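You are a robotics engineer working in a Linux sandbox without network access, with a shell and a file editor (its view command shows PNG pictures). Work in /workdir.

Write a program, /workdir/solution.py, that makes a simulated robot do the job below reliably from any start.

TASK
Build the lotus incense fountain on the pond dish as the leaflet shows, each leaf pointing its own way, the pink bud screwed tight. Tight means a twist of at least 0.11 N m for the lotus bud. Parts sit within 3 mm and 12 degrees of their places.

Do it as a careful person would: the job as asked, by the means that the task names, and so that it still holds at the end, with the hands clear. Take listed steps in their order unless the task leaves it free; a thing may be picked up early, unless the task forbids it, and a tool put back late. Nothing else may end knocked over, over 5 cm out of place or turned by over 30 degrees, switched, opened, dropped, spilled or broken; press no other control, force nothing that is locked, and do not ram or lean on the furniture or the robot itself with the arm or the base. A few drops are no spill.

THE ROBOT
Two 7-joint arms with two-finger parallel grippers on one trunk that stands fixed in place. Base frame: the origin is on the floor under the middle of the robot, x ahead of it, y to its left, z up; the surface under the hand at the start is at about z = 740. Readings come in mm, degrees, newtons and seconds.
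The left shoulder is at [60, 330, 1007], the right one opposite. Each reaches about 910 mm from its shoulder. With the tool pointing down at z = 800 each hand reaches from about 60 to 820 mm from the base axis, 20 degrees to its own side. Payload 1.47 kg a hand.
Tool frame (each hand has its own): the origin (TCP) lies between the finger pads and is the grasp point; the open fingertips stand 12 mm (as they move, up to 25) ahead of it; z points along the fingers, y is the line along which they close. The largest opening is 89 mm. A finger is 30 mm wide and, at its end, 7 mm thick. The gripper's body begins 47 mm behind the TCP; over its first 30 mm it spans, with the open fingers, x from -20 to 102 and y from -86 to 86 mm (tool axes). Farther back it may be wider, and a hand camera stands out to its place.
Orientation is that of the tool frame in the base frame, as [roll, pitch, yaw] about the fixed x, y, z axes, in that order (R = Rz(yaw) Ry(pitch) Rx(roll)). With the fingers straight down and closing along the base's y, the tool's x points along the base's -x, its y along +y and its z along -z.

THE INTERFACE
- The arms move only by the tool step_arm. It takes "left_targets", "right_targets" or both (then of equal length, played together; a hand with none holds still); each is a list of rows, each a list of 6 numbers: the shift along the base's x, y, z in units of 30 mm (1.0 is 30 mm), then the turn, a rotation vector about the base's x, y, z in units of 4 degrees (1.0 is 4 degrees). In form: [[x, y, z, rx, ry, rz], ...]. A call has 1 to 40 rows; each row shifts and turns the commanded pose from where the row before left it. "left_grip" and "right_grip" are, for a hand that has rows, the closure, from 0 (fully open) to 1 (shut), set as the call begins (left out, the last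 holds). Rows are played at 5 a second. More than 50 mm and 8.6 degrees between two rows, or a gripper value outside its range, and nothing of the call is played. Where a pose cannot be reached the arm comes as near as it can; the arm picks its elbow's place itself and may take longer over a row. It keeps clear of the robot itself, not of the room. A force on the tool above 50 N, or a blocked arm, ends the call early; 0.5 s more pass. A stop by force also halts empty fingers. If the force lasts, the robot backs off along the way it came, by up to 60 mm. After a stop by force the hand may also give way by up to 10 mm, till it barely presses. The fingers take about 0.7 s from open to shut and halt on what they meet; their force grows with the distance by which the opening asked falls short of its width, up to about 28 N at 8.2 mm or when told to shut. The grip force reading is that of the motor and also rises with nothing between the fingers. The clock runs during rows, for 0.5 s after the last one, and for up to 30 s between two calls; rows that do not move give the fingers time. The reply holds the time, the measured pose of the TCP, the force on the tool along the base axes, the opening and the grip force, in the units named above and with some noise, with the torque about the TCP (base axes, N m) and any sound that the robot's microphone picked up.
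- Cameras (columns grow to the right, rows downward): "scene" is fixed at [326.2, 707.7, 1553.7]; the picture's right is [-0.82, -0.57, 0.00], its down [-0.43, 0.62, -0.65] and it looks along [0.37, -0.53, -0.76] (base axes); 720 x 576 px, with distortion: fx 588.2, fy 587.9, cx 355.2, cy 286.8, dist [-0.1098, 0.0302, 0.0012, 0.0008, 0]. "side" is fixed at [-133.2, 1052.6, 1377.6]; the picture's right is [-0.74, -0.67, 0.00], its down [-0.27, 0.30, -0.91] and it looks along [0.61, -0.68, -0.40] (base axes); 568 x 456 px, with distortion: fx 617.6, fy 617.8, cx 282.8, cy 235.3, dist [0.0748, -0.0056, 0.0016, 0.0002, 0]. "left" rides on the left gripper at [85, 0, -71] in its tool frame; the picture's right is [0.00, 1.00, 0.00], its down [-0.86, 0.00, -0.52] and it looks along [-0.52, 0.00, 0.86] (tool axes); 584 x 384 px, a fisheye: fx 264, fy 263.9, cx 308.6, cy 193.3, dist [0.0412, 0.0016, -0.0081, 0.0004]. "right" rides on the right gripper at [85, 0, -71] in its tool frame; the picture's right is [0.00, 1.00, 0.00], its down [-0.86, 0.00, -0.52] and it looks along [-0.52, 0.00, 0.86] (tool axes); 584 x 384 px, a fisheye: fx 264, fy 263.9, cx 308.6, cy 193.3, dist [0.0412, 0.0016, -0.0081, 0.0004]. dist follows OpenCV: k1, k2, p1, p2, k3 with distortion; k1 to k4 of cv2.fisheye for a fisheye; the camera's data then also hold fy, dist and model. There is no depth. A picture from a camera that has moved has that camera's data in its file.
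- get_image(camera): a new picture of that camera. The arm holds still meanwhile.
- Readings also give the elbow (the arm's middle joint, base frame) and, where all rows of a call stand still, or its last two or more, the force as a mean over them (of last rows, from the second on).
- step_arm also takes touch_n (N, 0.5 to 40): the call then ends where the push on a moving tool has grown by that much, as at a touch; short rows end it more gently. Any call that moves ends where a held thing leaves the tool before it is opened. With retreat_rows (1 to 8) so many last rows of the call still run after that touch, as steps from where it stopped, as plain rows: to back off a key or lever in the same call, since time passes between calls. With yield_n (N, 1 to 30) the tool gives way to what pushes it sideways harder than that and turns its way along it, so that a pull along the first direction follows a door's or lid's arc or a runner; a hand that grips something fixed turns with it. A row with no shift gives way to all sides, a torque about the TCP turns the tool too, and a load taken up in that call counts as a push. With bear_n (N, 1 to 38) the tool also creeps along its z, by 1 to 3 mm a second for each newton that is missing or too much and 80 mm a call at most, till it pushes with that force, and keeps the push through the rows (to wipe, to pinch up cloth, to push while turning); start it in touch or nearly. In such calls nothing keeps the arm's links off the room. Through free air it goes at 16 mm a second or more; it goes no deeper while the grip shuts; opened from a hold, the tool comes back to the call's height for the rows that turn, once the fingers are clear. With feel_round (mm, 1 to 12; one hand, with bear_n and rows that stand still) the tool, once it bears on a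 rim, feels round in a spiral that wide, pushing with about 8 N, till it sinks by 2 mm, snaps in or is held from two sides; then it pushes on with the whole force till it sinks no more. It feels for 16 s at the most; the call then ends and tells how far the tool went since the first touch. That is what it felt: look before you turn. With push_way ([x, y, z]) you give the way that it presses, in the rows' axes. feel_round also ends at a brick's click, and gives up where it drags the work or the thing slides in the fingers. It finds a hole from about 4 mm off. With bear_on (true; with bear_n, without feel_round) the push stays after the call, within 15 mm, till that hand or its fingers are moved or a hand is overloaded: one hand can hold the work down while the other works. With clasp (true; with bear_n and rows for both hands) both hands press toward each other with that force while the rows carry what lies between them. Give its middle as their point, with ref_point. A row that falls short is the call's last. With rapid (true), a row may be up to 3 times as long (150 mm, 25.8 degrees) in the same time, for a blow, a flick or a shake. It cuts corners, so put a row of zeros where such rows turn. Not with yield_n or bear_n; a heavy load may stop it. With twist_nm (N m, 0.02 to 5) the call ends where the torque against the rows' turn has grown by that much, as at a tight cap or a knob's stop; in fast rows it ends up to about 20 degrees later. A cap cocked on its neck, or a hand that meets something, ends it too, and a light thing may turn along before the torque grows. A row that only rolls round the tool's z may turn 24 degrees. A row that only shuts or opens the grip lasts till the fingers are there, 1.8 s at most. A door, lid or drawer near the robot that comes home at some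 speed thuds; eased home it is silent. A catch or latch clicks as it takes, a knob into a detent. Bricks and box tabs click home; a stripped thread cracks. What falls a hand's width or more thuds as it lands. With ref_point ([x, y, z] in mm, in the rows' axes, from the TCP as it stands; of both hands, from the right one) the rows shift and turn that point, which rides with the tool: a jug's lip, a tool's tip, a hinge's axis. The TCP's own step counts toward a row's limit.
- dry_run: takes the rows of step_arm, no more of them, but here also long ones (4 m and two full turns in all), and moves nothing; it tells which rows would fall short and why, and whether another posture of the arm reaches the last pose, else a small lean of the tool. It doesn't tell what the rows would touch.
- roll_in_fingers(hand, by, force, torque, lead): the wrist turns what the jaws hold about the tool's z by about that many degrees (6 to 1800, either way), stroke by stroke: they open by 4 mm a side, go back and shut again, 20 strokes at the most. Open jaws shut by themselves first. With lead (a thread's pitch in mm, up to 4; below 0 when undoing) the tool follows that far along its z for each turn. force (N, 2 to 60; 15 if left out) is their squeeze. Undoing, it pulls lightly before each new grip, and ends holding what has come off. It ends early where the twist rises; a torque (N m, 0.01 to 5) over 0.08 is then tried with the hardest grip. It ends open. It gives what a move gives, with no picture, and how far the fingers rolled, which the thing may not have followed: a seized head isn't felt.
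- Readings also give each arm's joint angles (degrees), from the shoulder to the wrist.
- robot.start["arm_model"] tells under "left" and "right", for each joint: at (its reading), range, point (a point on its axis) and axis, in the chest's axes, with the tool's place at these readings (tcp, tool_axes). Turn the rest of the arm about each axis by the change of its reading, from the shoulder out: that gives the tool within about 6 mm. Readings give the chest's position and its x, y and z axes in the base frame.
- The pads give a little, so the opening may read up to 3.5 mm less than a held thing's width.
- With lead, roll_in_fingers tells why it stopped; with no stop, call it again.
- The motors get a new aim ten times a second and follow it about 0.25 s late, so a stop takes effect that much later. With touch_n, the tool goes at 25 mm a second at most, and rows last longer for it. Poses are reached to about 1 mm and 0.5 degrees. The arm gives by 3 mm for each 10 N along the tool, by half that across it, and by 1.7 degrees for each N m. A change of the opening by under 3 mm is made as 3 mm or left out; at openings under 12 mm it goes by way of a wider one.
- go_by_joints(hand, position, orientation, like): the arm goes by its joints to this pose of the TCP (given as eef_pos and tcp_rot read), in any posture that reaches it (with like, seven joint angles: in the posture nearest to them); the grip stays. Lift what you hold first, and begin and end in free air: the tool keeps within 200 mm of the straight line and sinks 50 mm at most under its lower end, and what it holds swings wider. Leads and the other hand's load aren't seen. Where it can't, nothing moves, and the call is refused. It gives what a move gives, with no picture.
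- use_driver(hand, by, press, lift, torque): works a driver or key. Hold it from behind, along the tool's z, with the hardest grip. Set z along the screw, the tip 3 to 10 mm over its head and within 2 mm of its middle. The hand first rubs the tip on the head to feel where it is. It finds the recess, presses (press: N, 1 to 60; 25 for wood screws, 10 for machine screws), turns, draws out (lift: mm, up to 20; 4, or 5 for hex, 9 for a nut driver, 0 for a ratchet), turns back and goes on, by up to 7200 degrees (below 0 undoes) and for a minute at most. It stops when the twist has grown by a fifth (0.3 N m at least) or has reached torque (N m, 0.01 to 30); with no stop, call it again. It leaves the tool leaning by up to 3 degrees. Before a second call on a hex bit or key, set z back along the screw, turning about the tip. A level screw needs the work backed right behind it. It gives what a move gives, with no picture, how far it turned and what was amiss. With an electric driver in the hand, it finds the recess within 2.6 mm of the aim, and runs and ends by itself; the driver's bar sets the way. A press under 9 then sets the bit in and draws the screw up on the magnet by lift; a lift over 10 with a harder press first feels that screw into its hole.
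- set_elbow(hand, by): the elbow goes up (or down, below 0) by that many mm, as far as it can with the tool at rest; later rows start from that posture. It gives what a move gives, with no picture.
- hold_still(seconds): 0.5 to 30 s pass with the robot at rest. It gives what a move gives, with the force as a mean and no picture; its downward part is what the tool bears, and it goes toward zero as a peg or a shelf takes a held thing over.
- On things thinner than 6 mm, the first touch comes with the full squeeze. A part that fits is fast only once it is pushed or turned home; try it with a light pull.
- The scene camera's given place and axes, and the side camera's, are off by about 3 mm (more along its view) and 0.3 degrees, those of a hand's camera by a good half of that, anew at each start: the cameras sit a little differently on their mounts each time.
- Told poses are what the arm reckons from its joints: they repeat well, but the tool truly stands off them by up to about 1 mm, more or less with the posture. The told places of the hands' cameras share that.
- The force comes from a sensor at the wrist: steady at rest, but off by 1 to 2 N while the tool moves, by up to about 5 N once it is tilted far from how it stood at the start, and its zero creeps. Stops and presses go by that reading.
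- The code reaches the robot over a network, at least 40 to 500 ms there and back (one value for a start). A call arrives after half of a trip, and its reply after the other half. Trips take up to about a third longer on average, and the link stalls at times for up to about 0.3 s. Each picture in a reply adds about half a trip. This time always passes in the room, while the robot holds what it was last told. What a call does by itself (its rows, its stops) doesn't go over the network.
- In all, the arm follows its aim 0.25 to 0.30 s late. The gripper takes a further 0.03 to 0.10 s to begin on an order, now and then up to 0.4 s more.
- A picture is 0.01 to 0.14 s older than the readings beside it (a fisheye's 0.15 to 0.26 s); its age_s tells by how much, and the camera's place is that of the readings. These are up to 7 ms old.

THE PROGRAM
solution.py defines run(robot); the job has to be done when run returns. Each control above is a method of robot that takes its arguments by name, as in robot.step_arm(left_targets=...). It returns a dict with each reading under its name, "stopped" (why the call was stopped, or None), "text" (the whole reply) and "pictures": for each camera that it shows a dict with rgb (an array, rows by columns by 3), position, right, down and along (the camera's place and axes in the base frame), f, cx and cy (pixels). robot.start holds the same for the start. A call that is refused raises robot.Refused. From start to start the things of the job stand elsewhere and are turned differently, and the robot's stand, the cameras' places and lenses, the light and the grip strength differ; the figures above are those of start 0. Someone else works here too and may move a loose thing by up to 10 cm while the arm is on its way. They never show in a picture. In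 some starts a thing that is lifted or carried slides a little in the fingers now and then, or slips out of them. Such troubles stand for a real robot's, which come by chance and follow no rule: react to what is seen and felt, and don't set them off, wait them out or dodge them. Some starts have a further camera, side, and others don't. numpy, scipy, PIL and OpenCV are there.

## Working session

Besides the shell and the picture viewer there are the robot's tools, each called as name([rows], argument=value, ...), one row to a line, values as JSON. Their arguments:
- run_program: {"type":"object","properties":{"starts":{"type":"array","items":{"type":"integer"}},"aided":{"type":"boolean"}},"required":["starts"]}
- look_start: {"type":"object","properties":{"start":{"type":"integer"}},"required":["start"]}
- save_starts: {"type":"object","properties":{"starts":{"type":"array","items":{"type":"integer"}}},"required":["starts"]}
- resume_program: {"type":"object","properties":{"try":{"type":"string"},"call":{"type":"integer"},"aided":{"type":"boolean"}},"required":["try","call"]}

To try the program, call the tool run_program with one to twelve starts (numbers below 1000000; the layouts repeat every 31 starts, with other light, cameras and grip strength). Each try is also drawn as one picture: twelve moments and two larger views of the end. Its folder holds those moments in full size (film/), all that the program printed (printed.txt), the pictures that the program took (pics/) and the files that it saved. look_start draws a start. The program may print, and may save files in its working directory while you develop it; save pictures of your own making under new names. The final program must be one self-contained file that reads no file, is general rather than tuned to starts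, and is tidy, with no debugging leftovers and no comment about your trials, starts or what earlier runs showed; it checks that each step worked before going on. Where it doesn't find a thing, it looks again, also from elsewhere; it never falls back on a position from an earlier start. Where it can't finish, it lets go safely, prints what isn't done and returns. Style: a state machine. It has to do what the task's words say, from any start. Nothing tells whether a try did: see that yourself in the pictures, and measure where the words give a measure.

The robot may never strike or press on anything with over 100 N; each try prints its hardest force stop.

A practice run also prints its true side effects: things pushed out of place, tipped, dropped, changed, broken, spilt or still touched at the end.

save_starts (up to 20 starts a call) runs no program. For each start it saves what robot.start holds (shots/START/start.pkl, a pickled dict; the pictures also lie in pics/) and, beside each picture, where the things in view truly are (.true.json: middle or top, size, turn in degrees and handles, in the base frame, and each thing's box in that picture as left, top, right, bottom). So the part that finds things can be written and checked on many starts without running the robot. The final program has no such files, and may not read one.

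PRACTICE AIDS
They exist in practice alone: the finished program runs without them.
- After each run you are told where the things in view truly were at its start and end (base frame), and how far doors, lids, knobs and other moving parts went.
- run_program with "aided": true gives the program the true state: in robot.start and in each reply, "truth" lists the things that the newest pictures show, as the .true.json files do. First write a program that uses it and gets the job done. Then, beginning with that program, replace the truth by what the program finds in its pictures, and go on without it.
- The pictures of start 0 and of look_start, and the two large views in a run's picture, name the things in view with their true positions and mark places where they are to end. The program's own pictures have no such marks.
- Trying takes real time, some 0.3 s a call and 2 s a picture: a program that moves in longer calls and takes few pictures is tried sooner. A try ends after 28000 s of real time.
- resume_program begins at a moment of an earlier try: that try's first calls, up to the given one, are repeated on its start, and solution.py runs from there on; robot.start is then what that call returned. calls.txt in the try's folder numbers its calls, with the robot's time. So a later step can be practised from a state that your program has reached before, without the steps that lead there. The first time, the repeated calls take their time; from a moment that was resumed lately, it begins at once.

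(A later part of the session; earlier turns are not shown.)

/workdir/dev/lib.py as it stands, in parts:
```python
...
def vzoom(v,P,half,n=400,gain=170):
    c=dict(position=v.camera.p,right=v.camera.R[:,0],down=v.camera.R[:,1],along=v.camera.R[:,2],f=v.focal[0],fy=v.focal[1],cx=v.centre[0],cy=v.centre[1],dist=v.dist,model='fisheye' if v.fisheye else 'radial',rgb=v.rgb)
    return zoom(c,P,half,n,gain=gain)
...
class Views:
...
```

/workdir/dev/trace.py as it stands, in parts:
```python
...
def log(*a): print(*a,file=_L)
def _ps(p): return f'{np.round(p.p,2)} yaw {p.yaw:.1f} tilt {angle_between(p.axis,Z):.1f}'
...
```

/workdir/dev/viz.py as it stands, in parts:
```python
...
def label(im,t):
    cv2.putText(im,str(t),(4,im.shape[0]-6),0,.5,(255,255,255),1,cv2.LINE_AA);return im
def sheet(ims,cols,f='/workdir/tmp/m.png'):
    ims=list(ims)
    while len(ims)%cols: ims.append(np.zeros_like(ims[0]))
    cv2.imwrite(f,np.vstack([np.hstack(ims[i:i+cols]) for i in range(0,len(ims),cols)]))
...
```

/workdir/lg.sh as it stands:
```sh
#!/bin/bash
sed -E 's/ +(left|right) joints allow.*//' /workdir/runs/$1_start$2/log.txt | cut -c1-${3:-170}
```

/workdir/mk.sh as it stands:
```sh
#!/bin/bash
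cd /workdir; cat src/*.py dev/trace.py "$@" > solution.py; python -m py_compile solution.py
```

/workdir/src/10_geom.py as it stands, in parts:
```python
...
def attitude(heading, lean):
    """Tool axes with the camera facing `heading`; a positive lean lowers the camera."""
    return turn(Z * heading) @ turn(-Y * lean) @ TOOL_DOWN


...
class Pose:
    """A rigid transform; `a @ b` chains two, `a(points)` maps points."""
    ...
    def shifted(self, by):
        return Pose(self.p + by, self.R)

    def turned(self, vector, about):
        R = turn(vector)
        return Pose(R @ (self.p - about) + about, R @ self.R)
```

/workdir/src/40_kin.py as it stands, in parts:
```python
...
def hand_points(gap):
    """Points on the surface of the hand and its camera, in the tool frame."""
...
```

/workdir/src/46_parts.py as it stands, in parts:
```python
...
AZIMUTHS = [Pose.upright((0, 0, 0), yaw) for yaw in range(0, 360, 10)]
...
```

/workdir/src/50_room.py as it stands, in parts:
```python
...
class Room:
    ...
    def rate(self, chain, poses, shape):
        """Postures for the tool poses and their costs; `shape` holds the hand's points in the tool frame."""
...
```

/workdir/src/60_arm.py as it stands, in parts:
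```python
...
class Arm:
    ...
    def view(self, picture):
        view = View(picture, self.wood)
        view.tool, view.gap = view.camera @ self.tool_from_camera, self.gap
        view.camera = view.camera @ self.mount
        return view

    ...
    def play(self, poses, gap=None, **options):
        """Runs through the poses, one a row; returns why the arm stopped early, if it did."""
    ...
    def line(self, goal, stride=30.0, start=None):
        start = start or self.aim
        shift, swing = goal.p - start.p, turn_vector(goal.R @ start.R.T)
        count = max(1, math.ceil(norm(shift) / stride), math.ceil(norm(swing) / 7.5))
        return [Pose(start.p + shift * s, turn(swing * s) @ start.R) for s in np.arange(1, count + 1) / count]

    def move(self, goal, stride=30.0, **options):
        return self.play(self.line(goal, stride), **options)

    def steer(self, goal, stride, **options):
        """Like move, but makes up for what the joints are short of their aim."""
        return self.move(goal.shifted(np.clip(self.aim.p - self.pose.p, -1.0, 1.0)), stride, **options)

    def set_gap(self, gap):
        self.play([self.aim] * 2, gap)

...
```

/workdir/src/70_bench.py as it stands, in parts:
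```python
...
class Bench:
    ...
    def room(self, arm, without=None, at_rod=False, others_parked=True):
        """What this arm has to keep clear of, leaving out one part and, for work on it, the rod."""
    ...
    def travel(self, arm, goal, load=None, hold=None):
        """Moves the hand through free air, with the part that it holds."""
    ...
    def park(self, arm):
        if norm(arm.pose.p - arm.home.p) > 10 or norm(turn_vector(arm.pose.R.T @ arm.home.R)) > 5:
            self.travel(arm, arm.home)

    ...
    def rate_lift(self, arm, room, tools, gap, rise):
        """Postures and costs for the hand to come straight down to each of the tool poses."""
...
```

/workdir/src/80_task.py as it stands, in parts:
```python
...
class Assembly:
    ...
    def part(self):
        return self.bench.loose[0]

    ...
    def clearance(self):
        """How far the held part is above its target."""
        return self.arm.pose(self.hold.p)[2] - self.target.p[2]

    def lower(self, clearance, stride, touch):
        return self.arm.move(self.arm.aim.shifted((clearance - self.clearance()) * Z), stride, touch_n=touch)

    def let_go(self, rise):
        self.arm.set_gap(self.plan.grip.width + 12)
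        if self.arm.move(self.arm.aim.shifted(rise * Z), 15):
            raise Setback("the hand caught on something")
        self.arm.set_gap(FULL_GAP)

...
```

```bash
cd /workdir && ./lg.sh 012 8 | sed -n '/== SEARCH blue/,$p' | grep -v "#.* go_b" | head -70
```

```text
== SEARCH blue bead (after call 177, cpu 43)
   #180 truth right [854.0, -147.0, 748.0] 47.0 0 [740.0, 757.0]
== INSPECT blue bead (after call 182, cpu 45)
   #184 truth left [854.0, -147.0, 748.0] 47.0 0 [740.0, 757.0]
  recognise [72] blue bead sup 0.49 [534.74 627.51 752.43] yaw -2.2 tilt 90.0
  plan 14.18 left lean -0 17 [360.5   57.79 752.3 ] yaw -60.0 tilt 90.0
== GRASP blue bead (after call 184, cpu 52)
   #185 t392 step l targets=2 grip=0.61 p [544.6, 649.6, 836.0] F [-0.76, 0.03, 0.29] T [-0.02, -0.11, -0.04] gap 35.3 
   #187 truth left [854.0, -147.0, 748.0] 47.0 0 [740.0, 757.0]
  fit refit [73] x [ 3.7   1.45 -0.1   1.9 ] sup 0.45 [538.44 628.66 752.33] yaw -0.3 tilt 90.0
  fit refit [72, 73] x [-0.18  0.87 -1.12 -0.3 ] sup 0.44 [534.56 628.43 751.31] yaw -2.5 tilt 90.0
   #188 t401 step l targets=15 touch_n=6 p [542.4, 618.6, 768.8] F [-0.5, 0.3, 0.4] T [-0.04, -0.09, -0.02] gap 35.3 
   #189 truth left [854.0, -147.0, 748.0] 47.0 0 [740.0, 757.0]
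  fit refit [74] x [ 0.02  1.32 -0.    0.99] sup 0.54 [534.58 629.6  751.31] yaw -1.5 tilt 90.0
  fit refit [72, 73, 74] x [ 0.03  0.63 -0.82  0.51] sup 0.46 [534.59 628.97 750.49] yaw -2.0 tilt 90.0
   #190 t403 step l targets=1 p [543.7, 619.0, 767.7] F [-0.7, 0.3, 0.3] T [-0.05, -0.1, -0.03] gap 35.3 
   #191 t404 step l targets=2 grip=0.94 p [543.6, 619.0, 767.5] F [-0.74, 0.3, 0.26] T [-0.07, -0.1, -0.02] gap 14.0 
   #192 truth left [854.0, -147.0, 748.0] 47.0 0 [740.0, 757.0]
  fit fit_hold [75] x [ 0.22  0.07 -0.69 -0.03 -0.01] sup 0.58 [535.71 629.68 751.33] yaw 11.4 tilt 89.9
   #193 t407 step l targets=6 p [543.0, 619.0, 837.8] F [-0.5, 0.6, -0.3] T [-0.1, -0.09, -0.02] gap 14.0 
== SET_ASIDE blue bead (after call 193, cpu 52)
   #195 truth left [854.0, -147.0, 748.0] 47.0 0 [740.0, 757.0]
  fit fit_hold [76] x [ 3.39 -0.11  2.29  0.03  0.01] sup 0.22 [363.25  58.85 818.35] yaw -149.8 tilt 89.8
   #196 t414 step l targets=14 touch_n=6 p [367.6, 52.3, 775.7] F [-0.2, 0.3, 2.2] T [0.03, -0.32, 0.01] gap 14.0 
   #197 t416 step l targets=8 touch_n=2.5 p [368.6, 51.9, 769.7] F [-1.5, 0.9, 3.9] T [0.05, -0.32, 0.08] gap 14.0 
   #198 t418 step l targets=2 grip=0.67 p [368.5, 52.1, 769.7] F [-0.16, 0.86, -0.05] T [-0.13, -0.01, 0.08] gap 29.0 
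   #199 t419 step l targets=5 p [367.8, 52.2, 837.8] F [-0.2, 0.8, -0.2] T [-0.1, -0.01, 0.08] gap 29.0 
   #200 t421 step l targets=2 grip=0.0 p [367.8, 52.0, 838.0] F [-0.29, 0.91, -0.03] T [-0.11, -0.02, 0.08] gap 88.9 
== INSPECT blue bead (after call 200, cpu 52)
   #202 truth left [854.0, -147.0, 748.0] 47.0 0 [740.0, 757.0]
  recognise [77] blue bead sup 0.39 [365.72  54.15 752.15] yaw -70.3 tilt 90.0
   #204 truth left [854.0, -147.0, 748.0] 47.0 0 [740.0, 757.0]
  recognise [78] blue bead sup 0.33 [358.22  69.54 752.28] yaw -69.3 tilt 90.0
   #206 truth left [854.0, -147.0, 748.0] 47.0 0 [740.0, 757.0]
  recognise [79] blue bead sup 0.42 [369.61  43.27 752.05] yaw 115.4 tilt 90.0
  SETBACK the blue bead is not where it was sighted
== RECOVER blue bead (after call 206, cpu 54)
   #207 t431 step l targets=2 p [373.7, 75.5, 886.1] F [-0.7, 0.7, 0.7] T [-0.12, -0.08, -0.08] gap 88.9 
   #208 t432 step l targets=2 grip=0.0 p [374.0, 75.4, 885.9] F [-0.62, 0.73, 0.48] T [-0.13, -0.07, -0.07] gap 88.9 
== SEARCH blue bead (after call 208, cpu 54)
   #210 truth left [854.0, -147.0, 748.0] 47.0 0 [740.0, 757.0]
== INSPECT blue bead (after call 213, cpu 56)
  SETBACK no camera gets near enough
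== RECOVER blue bead (after call 213, cpu 56)
   #214 t442 step r targets=2 p [390.0, -319.8, 1099.4] F [0.0, 0.0, -0.1] T [-0.01, 0.0, 0.0] gap 88.9 
   #215 t444 step r targets=2 grip=0.0 p [390.0, -319.8, 1099.5] F [0.06, -0.09, -0.06] T [0.0, 0.0, 0.0] gap 88.9 
== SEARCH blue bead (after call 215, cpu 56)
   #218 truth right [854.0, -147.0, 748.0] 47.0 0 [740.0, 757.0]
== INSPECT blue bead (after call 220, cpu 58)
  SETBACK no camera gets near enough
== RECOVER blue bead (after call 220, cpu 58)
   #221 t450 step r targets=2 p [390.3, -319.9, 1099.5] F [0.4, 0.0, -0.4] T [0.01, 0.05, -0.01] gap 88.9 
   #222 t451 step r targets=2 grip=0.0 p [390.2, -319.9, 1099.3] F [0.23, -0.02, -0.14] T [0.01, 0.04, -0.01] gap 88.9 
== SEARCH blue bead (after call 222, cpu 58)
   #225 truth right [854.0, -147.0, 748.0] 47.0 0 [740.0, 757.0]
== INSPECT blue bead (after call 227, cpu 60)
  SETBACK no camera gets near enough
== RECOVER blue bead (after call 227, cpu 60)
```

```bash
cd /workdir && git add -A src dev >/dev/null 2>&1; git commit -qm "pipeline to bud" ; cat > dev/x1.py <<'E'
RESUME=('/workdir/runs/012_start5',264)
def tr(A):
    r=A.robot.get_image(camera=A.arm.side)
    A.arm.view(r['pictures'][A.arm.side])
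    for t in r['truth']:
        if any(w in t['name'] for w in('dish','pond','white')): log('      ',t['name'],t.get('centre'),t.get('yaw'),t.get('tilt'))
    return r
def EXPERIMENT(A):
    a=A.arm;c=A.target.p
    r=tr(A);log([t for t in r['truth'] if 'bud' in t['name']])
    p0=a.aim
    angles=np.arange(-120,121,10)
    q,cost=A.bench.room(a,A.part,True).rate(a.chain,[p0.turned(Z*x,c) for x in angles],hand_points(42))
    log(np.c_[angles,cost,q])
    A.robot.hold_still(seconds=1)
    a.move(a.aim.shifted(-0.7*Z));A.robot.hold_still(seconds=1)
    def arc(by,dz=0,**k):
        n=int(abs(by)/5);return a.play([a.aim.turned(Z*by*s,c).shifted(Z*dz*s) for s in np.arange(1,n+1)/n],**k)
    for i in range(3):
        arc(-10);A.robot.hold_still(seconds=.5)
    tr(A)
    a.set_gap(42);tr(A)
    arc(60);tr(A)
    for k in range(3):
        a.set_gap(17)
        for i in range(3):
            arc(-20);A.robot.hold_still(seconds=.5)
        a.set_gap(42);arc(60);tr(A)
E
./mk.sh dev/x1.py
```

```text
bash: git: command not found
```

resume_program(try="012_start5", call=264, aided=true)

```text
start 5: the program ran to its end; ended at 625 s after 45 calls; force stops 0; side effects: none; picture: runs/013_start5/film.png
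truly, at the start (base frame, mm): pond frog middle [715.0, -62.0, 762.0], turned -30.0 degrees; red bead middle [648.0, -267.0, 748.0], turned -107.0 degrees; green lotus leaf middle [493.0, 65.0, 753.0], turned -90.0 degrees; black bead middle [668.0, 200.0, 748.0], turned -25.0 degrees; yellow lotus leaf middle [683.0, -169.0, 753.0], turned 135.0 degrees; blue bead middle [810.0, -302.0, 748.0], turned 91.0 degrees; white lotus leaf middle [719.0, 385.0, 753.0], turned 109.0 degrees; lotus bud middle [503.0, 411.0, 754.0], turned 103.0 degrees
truly, at the end (base frame, mm): pond frog middle [662.0, 40.0, 778.0], turned -95.0 degrees; red bead middle [710.0, 67.0, 779.0], turned -131.0 degrees; green lotus leaf middle [712.0, 99.0, 800.0], turned 86.0 degrees; black bead middle [710.0, 67.0, 823.0], turned -22.0 degrees; yellow lotus leaf middle [737.0, 65.0, 844.0], turned -3.0 degrees; blue bead middle [853.0, -392.0, 752.0], turned 101.0 degrees; white lotus leaf middle [709.0, 44.0, 871.0], turned -93.0 degrees; lotus bud middle [710.0, 66.0, 926.0], turned -103.0 degrees; pond dish middle [710.0, 66.0, 828.0], turned -93.0 degrees; leaflet middle [945.0, 89.0, 873.0], turned -95.0 degrees
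```

```bash
cd /workdir && ./lg.sh 012 5 | sed -n '/== SEARCH blue/,/== SEARCH white/p' | grep -v "#.* go_b" | cut -c1-150; ./lg.sh 013 5 200
```

```text
== SEARCH blue bead (after call 182, cpu 43)
   #185 truth right [810.0, -302.0, 748.0] 91.0 0 [740.0, 757.0]
== INSPECT blue bead (after call 187, cpu 44)
   #189 truth right [810.0, -302.0, 748.0] 91.0 0 [740.0, 757.0]
  recognise [72] blue bead sup 0.82 [ 811.51 -301.45  739.34] yaw -1.0 tilt 0.0
  plan 0.00 right lean 38 24.5 None
== GRASP blue bead (after call 189, cpu 45)
   #190 t416 step r targets=2 grip=0.52 p [807.4, -287.7, 837.8] F [-0.4, -0.57, 1.2] T [0.06, 0.05, 0.03] gap 42.5 
   #192 truth right [810.0, -302.0, 748.0] 91.0 0 [740.0, 757.0]
  fit refit [73] x [-0.8   0.9  -0.01 -0.02] sup 0.77 [ 810.72 -300.56  739.33] yaw -1.0 tilt 0.0
  fit refit [72, 73] x [-1.64 -0.51  1.29  0.09] sup 0.74 [ 809.87 -301.96  740.63] yaw -0.9 tilt 0.0
   #193 t421 step r targets=14 touch_n=6 p [806.8, -305.6, 772.8] F [-0.1, -0.9, 1.2] T [0.08, 0.07, 0.06] gap 42.5 
   #194 truth right [810.0, -302.0, 748.0] 91.0 0 [740.0, 757.0]
  fit refit [74] x [-0.28  0.23  0.55 -0.03] sup 0.28 [ 809.59 -301.73  741.17] yaw -0.9 tilt 0.0
  fit refit [72, 73, 74] x [-0.6  -0.38  0.62  0.04] sup 0.56 [ 809.27 -302.34  741.24] yaw -0.8 tilt 0.0
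   #195 t423 step r targets=1 p [805.8, -305.8, 773.7] F [-0.1, -0.6, 1.4] T [0.03, 0.08, 0.04] gap 42.5 
   #196 t425 step r targets=2 grip=0.86 p [805.8, -305.8, 773.3] F [-0.24, -0.68, 1.34] T [0.03, 0.07, 0.03] gap 24.5 
   #197 truth right [809.0, -302.0, 749.0] 91.0 0 [740.0, 757.0]
  fit fit_hold [75] x [-0.15 -0.    0.72  1.74 -0.02] sup 0.31 [ 809.1  -301.65  741.09] yaw -1.0 tilt 1.7
   #198 t427 step r targets=6 p [805.3, -306.2, 843.2] F [-0.4, -0.8, 0.9] T [0.07, 0.03, 0.03] gap 24.5 
== CARRY blue bead (after call 198, cpu 46)
   #201 truth right [710.0, 71.0, 945.0] 120.0 1 [937.0, 954.0]
  fit fit_hold [76] x [ 1.97 -0.16  2.37  0.35 -0.03] sup 0.63 [709.87  70.76 937.69] yaw 29.3 tilt 2.2
== MOUNT blue bead (after call 201, cpu 46)
   #202 t434 step r targets=3 p [709.1, 66.1, 963.7] F [0.1, -0.6, 0.3] T [0.08, 0.03, 0.03] gap 24.5 
   #203 t436 step r targets=4 p [708.5, 64.6, 953.9] F [0.0, -0.4, 0.2] T [0.08, 0.02, 0.02] gap 24.5 
   #204 t441 step r targets=24 touch_n=3 p [708.7, 65.3, 925.1] F [0.0, -0.7, 0.1] T [0.1, 0.02, 0.03] gap 24.5 
   #205 t444 step r targets=7 touch_n=6 p [708.5, 65.1, 894.6] F [-0.2, -0.4, 2.4] T [0.03, 0.03, 0.02] gap 24.5 
   #206 t446 step r targets=8 touch_n=2.5 p [708.7, 65.1, 894.4] F [0.4, -0.1, 1.7] T [0.05, 0.03, 0.03] gap 23.9 q [ 22  49   2  66  39  48 102] STOP
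   #207 t447 step r targets=2 grip=0.59 p [708.7, 65.0, 894.4] F [0.19, -0.45, 0.66] T [0.09, 0.03, 0.02] gap 36.0 
   #208 t449 step r targets=6 p [708.3, 65.3, 978.1] F [0.3, -0.5, 0.3] T [0.08, 0.06, 0.05] gap 36.0 
   #209 t450 step r targets=2 grip=0.0 p [708.4, 65.3, 978.4] F [0.3, -0.51, 0.4] T [0.1, 0.07, 0.06] gap 88.7 
== VERIFY blue bead (after call 209, cpu 46)
   #212 truth right [719.0, 385.0, 753.0] 109.0 0 [740.0, 767.0]
  fit verify [77] x [ 0.61  0.34  0.81 -1.4 ] sup 0.72 [710.38  70.86 859.29] yaw 27.9 tilt 0.0
  fit verify [77] x [-0.45  0.4  -0.04  0.18] sup 0.36 [709.64  70.34 740.55] yaw -0.5 tilt 0.0
== SEARCH white leaf (after call 212, cpu 46)
   #265 truth left [710.0, 70.0, 927.0] 89.0 0 [908.0, 946.0]
       pond frog [663.0, 42.0, 778.0] -92.0 0
       white lotus leaf [709.0, 48.0, 871.0] -90.0 2
       pond dish [710.0, 70.0, 828.0] -90.0 0
[{'name': 'lotus bud', 'centre': [710.0, 70.0, 927.0], 'size': [29.0, 29.0, 38.0], 'yaw': 89.0, 'tilt': 0, 'foot_top_z': [908.0, 946.0]}]
[[-120.       inf   24.26  174.23    0.     32.   -178.01  144.34    1.9 ]
 [-110.       inf   21.97   42.48    0.    168.06    0.18  281.11 -179.7 ]
 [-100.       inf   19.14  158.61    0.     52.    177.34  154.89   -2.41]
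 [ -90.       inf   15.95  136.73    0.     92.    171.3   160.94   -5.21]
 [ -80.       inf    4.25  104.97    0.    132.    151.01  149.46  -14.59]
 [ -70.       inf  -21.57   93.32    0.    140.15  118.56  125.47  -30.87]
 [ -60.       inf  -18.22  104.73    0.    127.56  111.45  130.13  -32.23]
 [ -50.       inf    3.26  133.35    0.     32.     93.4   147.18  -57.84]
 [ -40.       inf    2.78  126.97    0.     32.     90.02  141.87  -50.86]
 [ -30.       inf    3.68   89.52    0.     32.     54.1   122.09  -91.76]
 [ -20.       inf    4.4    72.96    0.     32.     48.59  100.63 -102.48]
 [ -10.      0.2     5.34   53.82    0.     54.3    50.42   82.39 -107.3 ]
 [   0.      0.      6.52   43.89    0.     71.62   54.47   69.67 -106.79]
 [  10.      0.11    8.35   36.88    0.     83.66   59.31   58.19 -105.12]
 [  20.      0.26   10.92   31.6     0.     92.63   64.74   47.09 -102.94]
 [  30.      0.42   14.22   27.82    0.     99.08   70.64   36.07 -100.46]
 [  40.      0.58   18.15   25.54    0.    103.14   76.84   25.02  -97.73]
 [  50.      0.79   22.46   24.82    0.    104.81   83.05   13.93  -94.72]
 [  60.      1.38   26.84   25.66    0.    104.21   88.41    2.89  -90.84]
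 [  70.      1.     24.22   25.19    0.    116.26   13.58  -11.82  -10.98]
 [  80.      1.25   17.61   25.33    0.    104.53  -87.31    5.36   91.79]
 [  90.      0.71   22.     24.81    0.    104.67  -81.65   16.41   95.4 ]
 [ 100.      0.54   26.26   25.87    0.    102.48  -75.42   27.5    98.36]
 [ 110.      0.38   30.07   28.48    0.     97.91  -69.28   38.55  101.05]
 [ 120.      0.23   33.23   32.58    0.     90.94  -63.48   49.57  103.48]]
   #266 t564 hold l seconds=1 p [710.0, 87.3, 928.9] F [1.62, -2.52, 0.26] T [0.03, -0.03, -0.03] gap 28.8 
   #267 t565 step l targets=1 p [710.0, 87.3, 928.9] F [1.5, -2.5, 0.3] T [0.04, -0.03, -0.01] gap 28.8 
   #268 t567 hold l seconds=1 p [710.0, 87.3, 928.9] F [1.58, -2.54, 0.34] T [0.03, -0.04, 0.0] gap 28.8 
   #269 t568 step l targets=2 p [713.2, 87.0, 929.0] F [0.5, -2.6, 0.7] T [0.06, -0.02, -0.02] gap 28.8 
   #270 t569 hold l seconds=0.5 p [713.2, 87.1, 929.0] F [0.96, -2.99, 0.39] T [0.06, -0.04, -0.01] gap 28.8 
   #271 t570 step l targets=2 p [714.8, 86.8, 929.0] F [4.0, -4.6, 2.2] T [0.1, -0.01, 0.04] gap 28.8 
   #272 t572 hold l seconds=0.5 p [714.7, 86.9, 928.9] F [3.9, -4.52, 1.63] T [0.08, 0.03, 0.05] gap 28.8 
   #273 t573 step l targets=2 p [714.3, 87.1, 929.1] F [4.4, -3.6, 1.4] T [0.12, 0.0, 0.08] gap 28.8  left hand out of reach, approached as far as the arm can=row 1 (row 1: the arm is stretched; short
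   #274 t574 hold l seconds=0.5 p [714.4, 87.1, 929.1] F [4.49, -3.71, 1.5] T [0.1, 0.02, 0.08] gap 28.8 
   #275 truth left [709.0, 71.0, 927.0] 72.0 0 [908.0, 946.0]
       pond frog [663.0, 42.0, 778.0] -92.0 0
       white lotus leaf [709.0, 49.0, 872.0] -90.0 2
       pond dish [709.0, 71.0, 829.0] -90.0 0
   #276 t576 step l targets=2 grip=0.53 p [714.7, 86.9, 928.9] F [0.73, -0.9, 0.41] T [0.06, 0.0, -0.02] gap 41.9 
   #277 truth left [710.0, 71.0, 927.0] 72.0 0 [908.0, 946.0]
       pond frog [663.0, 42.0, 778.0] -92.0 0
       white lotus leaf [709.0, 48.0, 871.0] -90.0 2
       pond dish [710.0, 71.0, 828.0] -90.0 0
   #278 t579 step l targets=12 p [696.3, 88.1, 928.0] F [0.2, -0.6, 0.0] T [0.05, 0.02, 0.02] gap 41.9 
   #279 truth left [710.0, 71.0, 927.0] 72.0 0 [908.0, 946.0]
       pond frog [663.0, 42.0, 778.0] -92.0 0
       white lotus leaf [709.0, 48.0, 871.0] -90.0 2
       pond dish [710.0, 71.0, 828.0] -90.0 0
   #280 t581 step l targets=2 grip=0.81 p [695.7, 87.0, 927.7] F [-0.9, -0.93, 0.34] T [0.03, 0.01, 0.0] gap 28.8 
   #281 t583 step l targets=4 p [701.9, 90.8, 927.7] F [0.9, 1.0, 0.2] T [0.03, 0.0, -0.01] gap 28.8 
   #282 t584 hold l seconds=0.5 p [701.9, 90.8, 927.7] F [1.35, 1.69, 0.2] T [0.06, -0.01, 0.02] gap 28.8 
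   #283 t585 step l targets=4 p [709.1, 92.1, 927.8] F [3.1, 2.5, 0.1] T [0.02, 0.05, 0.04] gap 28.8 
   #284 t587 hold l seconds=0.5 p [709.2, 92.1, 927.7] F [3.23, 2.61, 0.28] T [0.05, 0.04, 0.09] gap 28.8 
   #285 t588 step l targets=4 p [715.1, 89.1, 928.6] F [5.3, 1.7, 0.4] T [0.11, -0.14, 0.1] gap 28.8 
   #286 t589 hold l seconds=0.5 p [715.1, 89.3, 928.6] F [5.29, 1.63, 0.37] T [0.09, -0.11, 0.08] gap 28.8 
   #287 t591 step l targets=2 grip=0.53 p [714.7, 89.3, 928.9] F [1.2, -0.35, 0.05] T [0.06, 0.01, -0.03] gap 41.6 
   #288 t594 step l targets=12 p [696.0, 88.4, 927.7] F [0.0, -0.4, -0.1] T [0.02, 0.01, 0.03] gap 41.6 
   #289 truth left [710.0, 70.0, 927.0] 12.0 0 [908.0, 946.0]
       pond frog [663.0, 42.0, 778.0] -93.0 0
       white lotus leaf [710.0, 47.0, 871.0] -91.0 2
       pond dish [710.0, 70.0, 828.0] -91.0 0
   #290 t596 step l targets=2 grip=0.81 p [695.2, 86.9, 927.6] F [-1.19, -1.05, 0.42] T [0.01, 0.03, -0.06] gap 28.8 
   #291 t598 step l targets=4 p [701.7, 90.9, 927.9] F [-1.9, 0.7, 1.0] T [0.05, 0.01, -0.03] gap 28.8 
   #292 t599 hold l seconds=0.5 p [701.7, 90.9, 927.9] F [-0.95, 1.78, 0.32] T [0.09, 0.0, 0.0] gap 28.8 
   #293 t600 step l targets=4 p [709.4, 92.0, 927.6] F [3.5, 2.4, 0.1] T [0.02, 0.04, 0.08] gap 28.8 
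   #294 t602 hold l seconds=0.5 p [709.3, 91.9, 927.6] F [3.54, 2.25, 0.26] T [0.08, 0.11, 0.06] gap 28.8 
   #295 t603 step l targets=4 p [715.3, 90.3, 928.2] F [5.1, 1.7, 0.4] T [0.08, -0.09, 0.09] gap 28.8 
   #296 t604 hold l seconds=0.5 p [715.1, 90.1, 928.3] F [4.73, 2.01, 0.31] T [0.08, -0.1, 0.09] gap 28.8 
   #297 t606 step l targets=2 grip=0.53 p [715.1, 90.0, 928.2] F [0.72, -0.43, 0.14] T [0.07, 0.0, -0.02] gap 42.5 
   #298 t610 step l targets=12 p [695.8, 88.6, 927.8] F [0.1, -0.1, 0.2] T [0.02, 0.02, -0.01] gap 42.5 
   #299 truth left [709.0, 70.0, 927.0] -45.0 0 [908.0, 946.0]
       pond frog [663.0, 41.0, 778.0] -92.0 0
       white lotus leaf [709.0, 48.0, 871.0] -90.0 2
       pond dish [709.0, 70.0, 828.0] -90.0 0
   #300 t611 step l targets=2 grip=0.81 p [694.8, 87.0, 928.2] F [-1.25, -1.34, 0.41] T [0.01, 0.01, -0.04] gap 28.8 
   #301 t613 step l targets=4 p [701.4, 90.8, 928.3] F [-0.6, 0.8, 0.7] T [-0.02, 0.22, -0.02] gap 28.8 
   #302 t614 hold l seconds=0.5 p [701.4, 90.7, 928.3] F [-0.27, 1.45, 0.51] T [0.01, 0.25, 0.03] gap 28.8 
   #303 t616 step l targets=4 p [708.9, 91.8, 928.2] F [0.1, 2.7, 0.2] T [0.01, 0.01, 0.01] gap 28.8 
   #304 t617 hold l seconds=0.5 p [708.9, 91.7, 928.2] F [0.04, 3.04, 0.25] T [0.06, 0.11, 0.03] gap 28.8 
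   #305 t618 step l targets=4 p [715.6, 88.0, 928.9] F [5.2, -0.6, 0.3] T [0.16, -0.14, 0.13] gap 28.8 
   #306 t620 hold l seconds=0.5 p [715.5, 87.8, 928.8] F [5.49, -0.4, 0.41] T [0.1, -0.08, 0.11] gap 28.8 
   #307 t621 step l targets=2 grip=0.53 p [715.3, 87.9, 929.2] F [0.72, -0.56, 0.12] T [0.07, -0.03, 0.01] gap 42.5 
   #308 t624 step l targets=12 p [695.6, 88.1, 928.1] F [-0.2, -0.6, 0.3] T [0.07, 0.0, 0.04] gap 42.5 
   #309 truth left [710.0, 66.0, 926.0] -103.0 0 [907.0, 945.0]
       pond frog [662.0, 40.0, 778.0] -95.0 0
       white lotus leaf [709.0, 44.0, 871.0] -93.0 2
       pond dish [710.0, 66.0, 828.0] -93.0 0
```

```bash
cd /workdir && cat > /tmp/a.py <<'E'
import sys;sys.path.insert(0,'/workdir/dev')
from lib import *
V=Views('012',5);W=Views('013',5)
P=np.array([710,70,870.])
ims=[label(vzoom(V[75],np.array([809,-302,750.]),40)[0],'75'),label(vzoom(V[76],np.array([710,70,945.]),40)[0],'76'),label(vzoom(V[77],P,70)[0],'77'),label(vzoom(V[87],P,70)[0],'87'),label(vzoom(W[len(W)-1],P,70)[0],'013 last')]
sheet(ims,3)
E
python /tmp/a.py; grep -n "def sheet" -A8 dev/viz.py; sed -n '196,208p' runs/012_start5/calls.txt | cut -c1-250; ./lg.sh 012 5 400 | grep "#206"
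```

```text
26:def sheet(ims,cols,f='/workdir/tmp/m.png'):
27-    ims=list(ims)
28-    while len(ims)%cols: ims.append(np.zeros_like(ims[0]))
29-    cv2.imwrite(f,np.vstack([np.hstack(ims[i:i+cols]) for i in range(0,len(ims),cols)]))
30-def poly(im,pts,col=(255,0,255),closed=True):
31-    cv2.polylines(im,[np.round(np.array(pts)*16).astype(np.int32)],closed,col,1,cv2.LINE_AA,4)
32-def dots(im,pts,col=(255,0,255)):
33-    for p in np.array(pts).reshape(-1,2):
34-        if np.all(np.abs(p)<1e4): cv2.circle(im,tuple(int(v) for v in np.round(p*16)),14,col,-1,cv2.LINE_AA,4)
196 424.6 s step_arm
197 425.3 s get_image
198 427.4 s step_arm
199 429.5 s go_by_joints
200 431.1 s go_by_joints
201 431.8 s get_image
202 434.0 s step_arm
203 435.5 s step_arm
204 441.0 s step_arm
205 443.9 s step_arm
206 445.5 s step_arm
207 446.8 s step_arm
208 448.7 s step_arm
   #206 t446 step r targets=8 touch_n=2.5 p [708.7, 65.1, 894.4] F [0.4, -0.1, 1.7] T [0.05, 0.03, 0.03] gap 23.9 q [ 22  49   2  66  39  48 102] STOP stopped in row 5 (right hand): the force on the tool changed by as much as was asked; the commanded pose now lies on the row's line, as far along as the tool got stopped in row 5 (right hand)=the force on the tool changed by as much as was asked; th
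```

View /workdir/tmp/m.png

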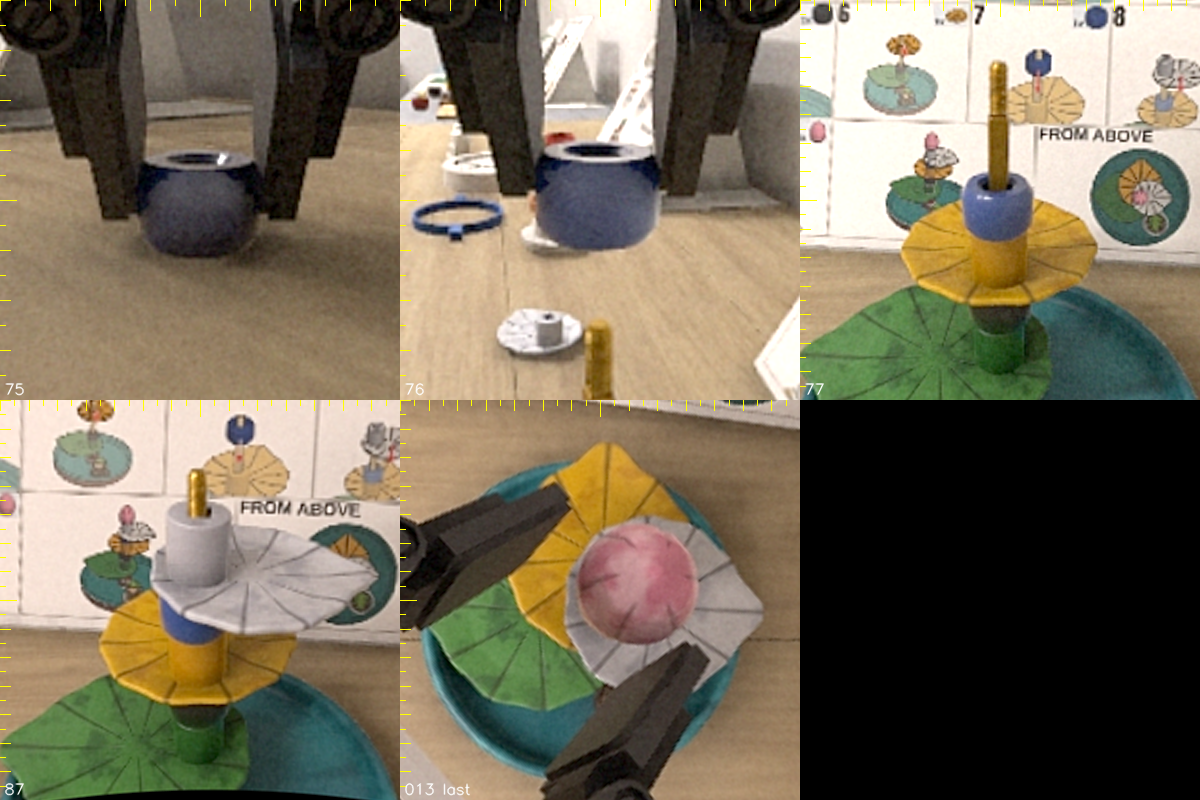

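```bash
cd /workdir && cp -r src /tmp/src_012 && cat > dev/x1.py <<'E'
RESUME=('/workdir/runs/012_start11',275)
def tr(A):
    r=A.robot.get_image(camera=A.arm.side)
    A.arm.view(r['pictures'][A.arm.side])
    log('      ',[(t['name'][:6],t.get('centre'),t.get('yaw'),t.get('tilt')) for t in r['truth'] if any(w in t['name'] for w in('dish','white'))])
    return r
def EXPERIMENT(A):
    a=A.arm;b=A.bench;part=A.part
    tr(A);log('target',_ps(A.target),A.rod_offset)
    seated=A.target@A.hold.inverse
    side=seated.R[:,1];ahead=np.cross(side,Z)
    a.move(seated.shifted(29*Z),5)
    for u,v in [(0,0),(1.5,0),(-1.5,0),(3,0),(-3,0),(0,1.3),(0,-1.3)]:
        a.steer(seated.shifted(19*Z+u*ahead+v*side),3)
        if not A.lower(11,1,2.5): break
        a.move(a.aim.shifted(8*Z))
    log('found',u,v,ahead)
    A.lower(-2,1,3);log('clear',A.clearance());tr(A)
    A.let_go(50)
    best=[]
    for arm in b.arms:
        room=b.room(arm,part,True);seat=b.dish.shifted(A.rod_offset[arm])@part.seat
        for lean in (0,-6,6,-10,10,-14,14,-20,20):
            tools=[seat@az@Pose(Z*24,attitude(0,lean)) for az in AZIMUTHS]
            joints,costs=b.rate_lift(arm,room,tools,41,45)
            for k in range(36):
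                w=(k-np.arange(10))%36
                if np.abs(np.diff(joints[w],axis=0)).max()<30: best.append((costs[w].max()+abs(lean)/8,arm.side,lean,k,arm,[tools[i] for i in w],joints[w]))
    best.sort(key=lambda t:t[0]);log([t[:4] for t in best[:40:4]],best[0][6])
    a,tools=best[0][4:6]
    if a is not A.arm: b.park(A.arm);A.arm=a
    a.set_gap(41)
    b.travel(a,tools[0].shifted(45*Z));a.move(tools[0],5,touch_n=5)
    for k in range(30):
        a.set_gap(17)
        st=a.play([t.shifted(-0.05*i*Z) for i,t in enumerate(a.line(tools[4],start=tools[0])+a.line(tools[-1],start=tools[4]))],twist_nm=0.12)
        A.robot.hold_still(seconds=.5)
        a.set_gap(38)
        if st or k%4==3: tr(A)
        if st: log(a.reply['text']);break
        a.move(tools[0])
E
./mk.sh dev/x1.py
```

```text
(no output)
```

resume_program(try="012_start11", call=275, aided=true)

```text
start 11: the program ran to its end; ended at 934 s after 150 calls; force stops 0; side effects: none; picture: runs/014_start11/film.png
truly, at the start (base frame, mm): pond frog middle [566.0, -173.0, 762.0], turned 12.0 degrees; red bead middle [699.0, -219.0, 748.0], turned -11.0 degrees; green lotus leaf middle [623.0, 255.0, 753.0], turned 127.0 degrees; black bead middle [487.0, 78.0, 748.0], turned -65.0 degrees; yellow lotus leaf middle [606.0, -356.0, 753.0], turned 49.0 degrees; blue bead middle [688.0, -153.0, 748.0], turned -30.0 degrees; white lotus leaf middle [757.0, 266.0, 753.0], turned 102.0 degrees; lotus bud middle [480.0, 264.0, 754.0], turned 9.0 degrees; mould collar middle [760.0, 540.0, 754.0], turned -90.0 degrees; pond dish middle [710.0, 20.0, 828.0], turned -90.0 degrees; blue hoop middle [645.0, 645.0, 746.0], turned -90.0 degrees
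truly, at the end (base frame, mm): pond frog middle [662.0, -10.0, 778.0], turned -90.0 degrees; red bead middle [709.0, 20.0, 778.0], turned -51.0 degrees; green lotus leaf middle [710.0, 52.0, 800.0], turned 89.0 degrees; black bead middle [710.0, 19.0, 822.0], turned -139.0 degrees; yellow lotus leaf middle [737.0, 19.0, 844.0], turned -2.0 degrees; blue bead middle [710.0, 19.0, 866.0], turned -15.0 degrees; white lotus leaf middle [709.0, -2.0, 888.0], turned -91.0 degrees; lotus bud middle [710.0, 20.0, 921.0], turned 64.0 degrees; pond dish middle [710.0, 20.0, 828.0], turned -90.0 degrees; leaflet middle [984.0, 20.0, 873.0], turned -90.0 degrees
```

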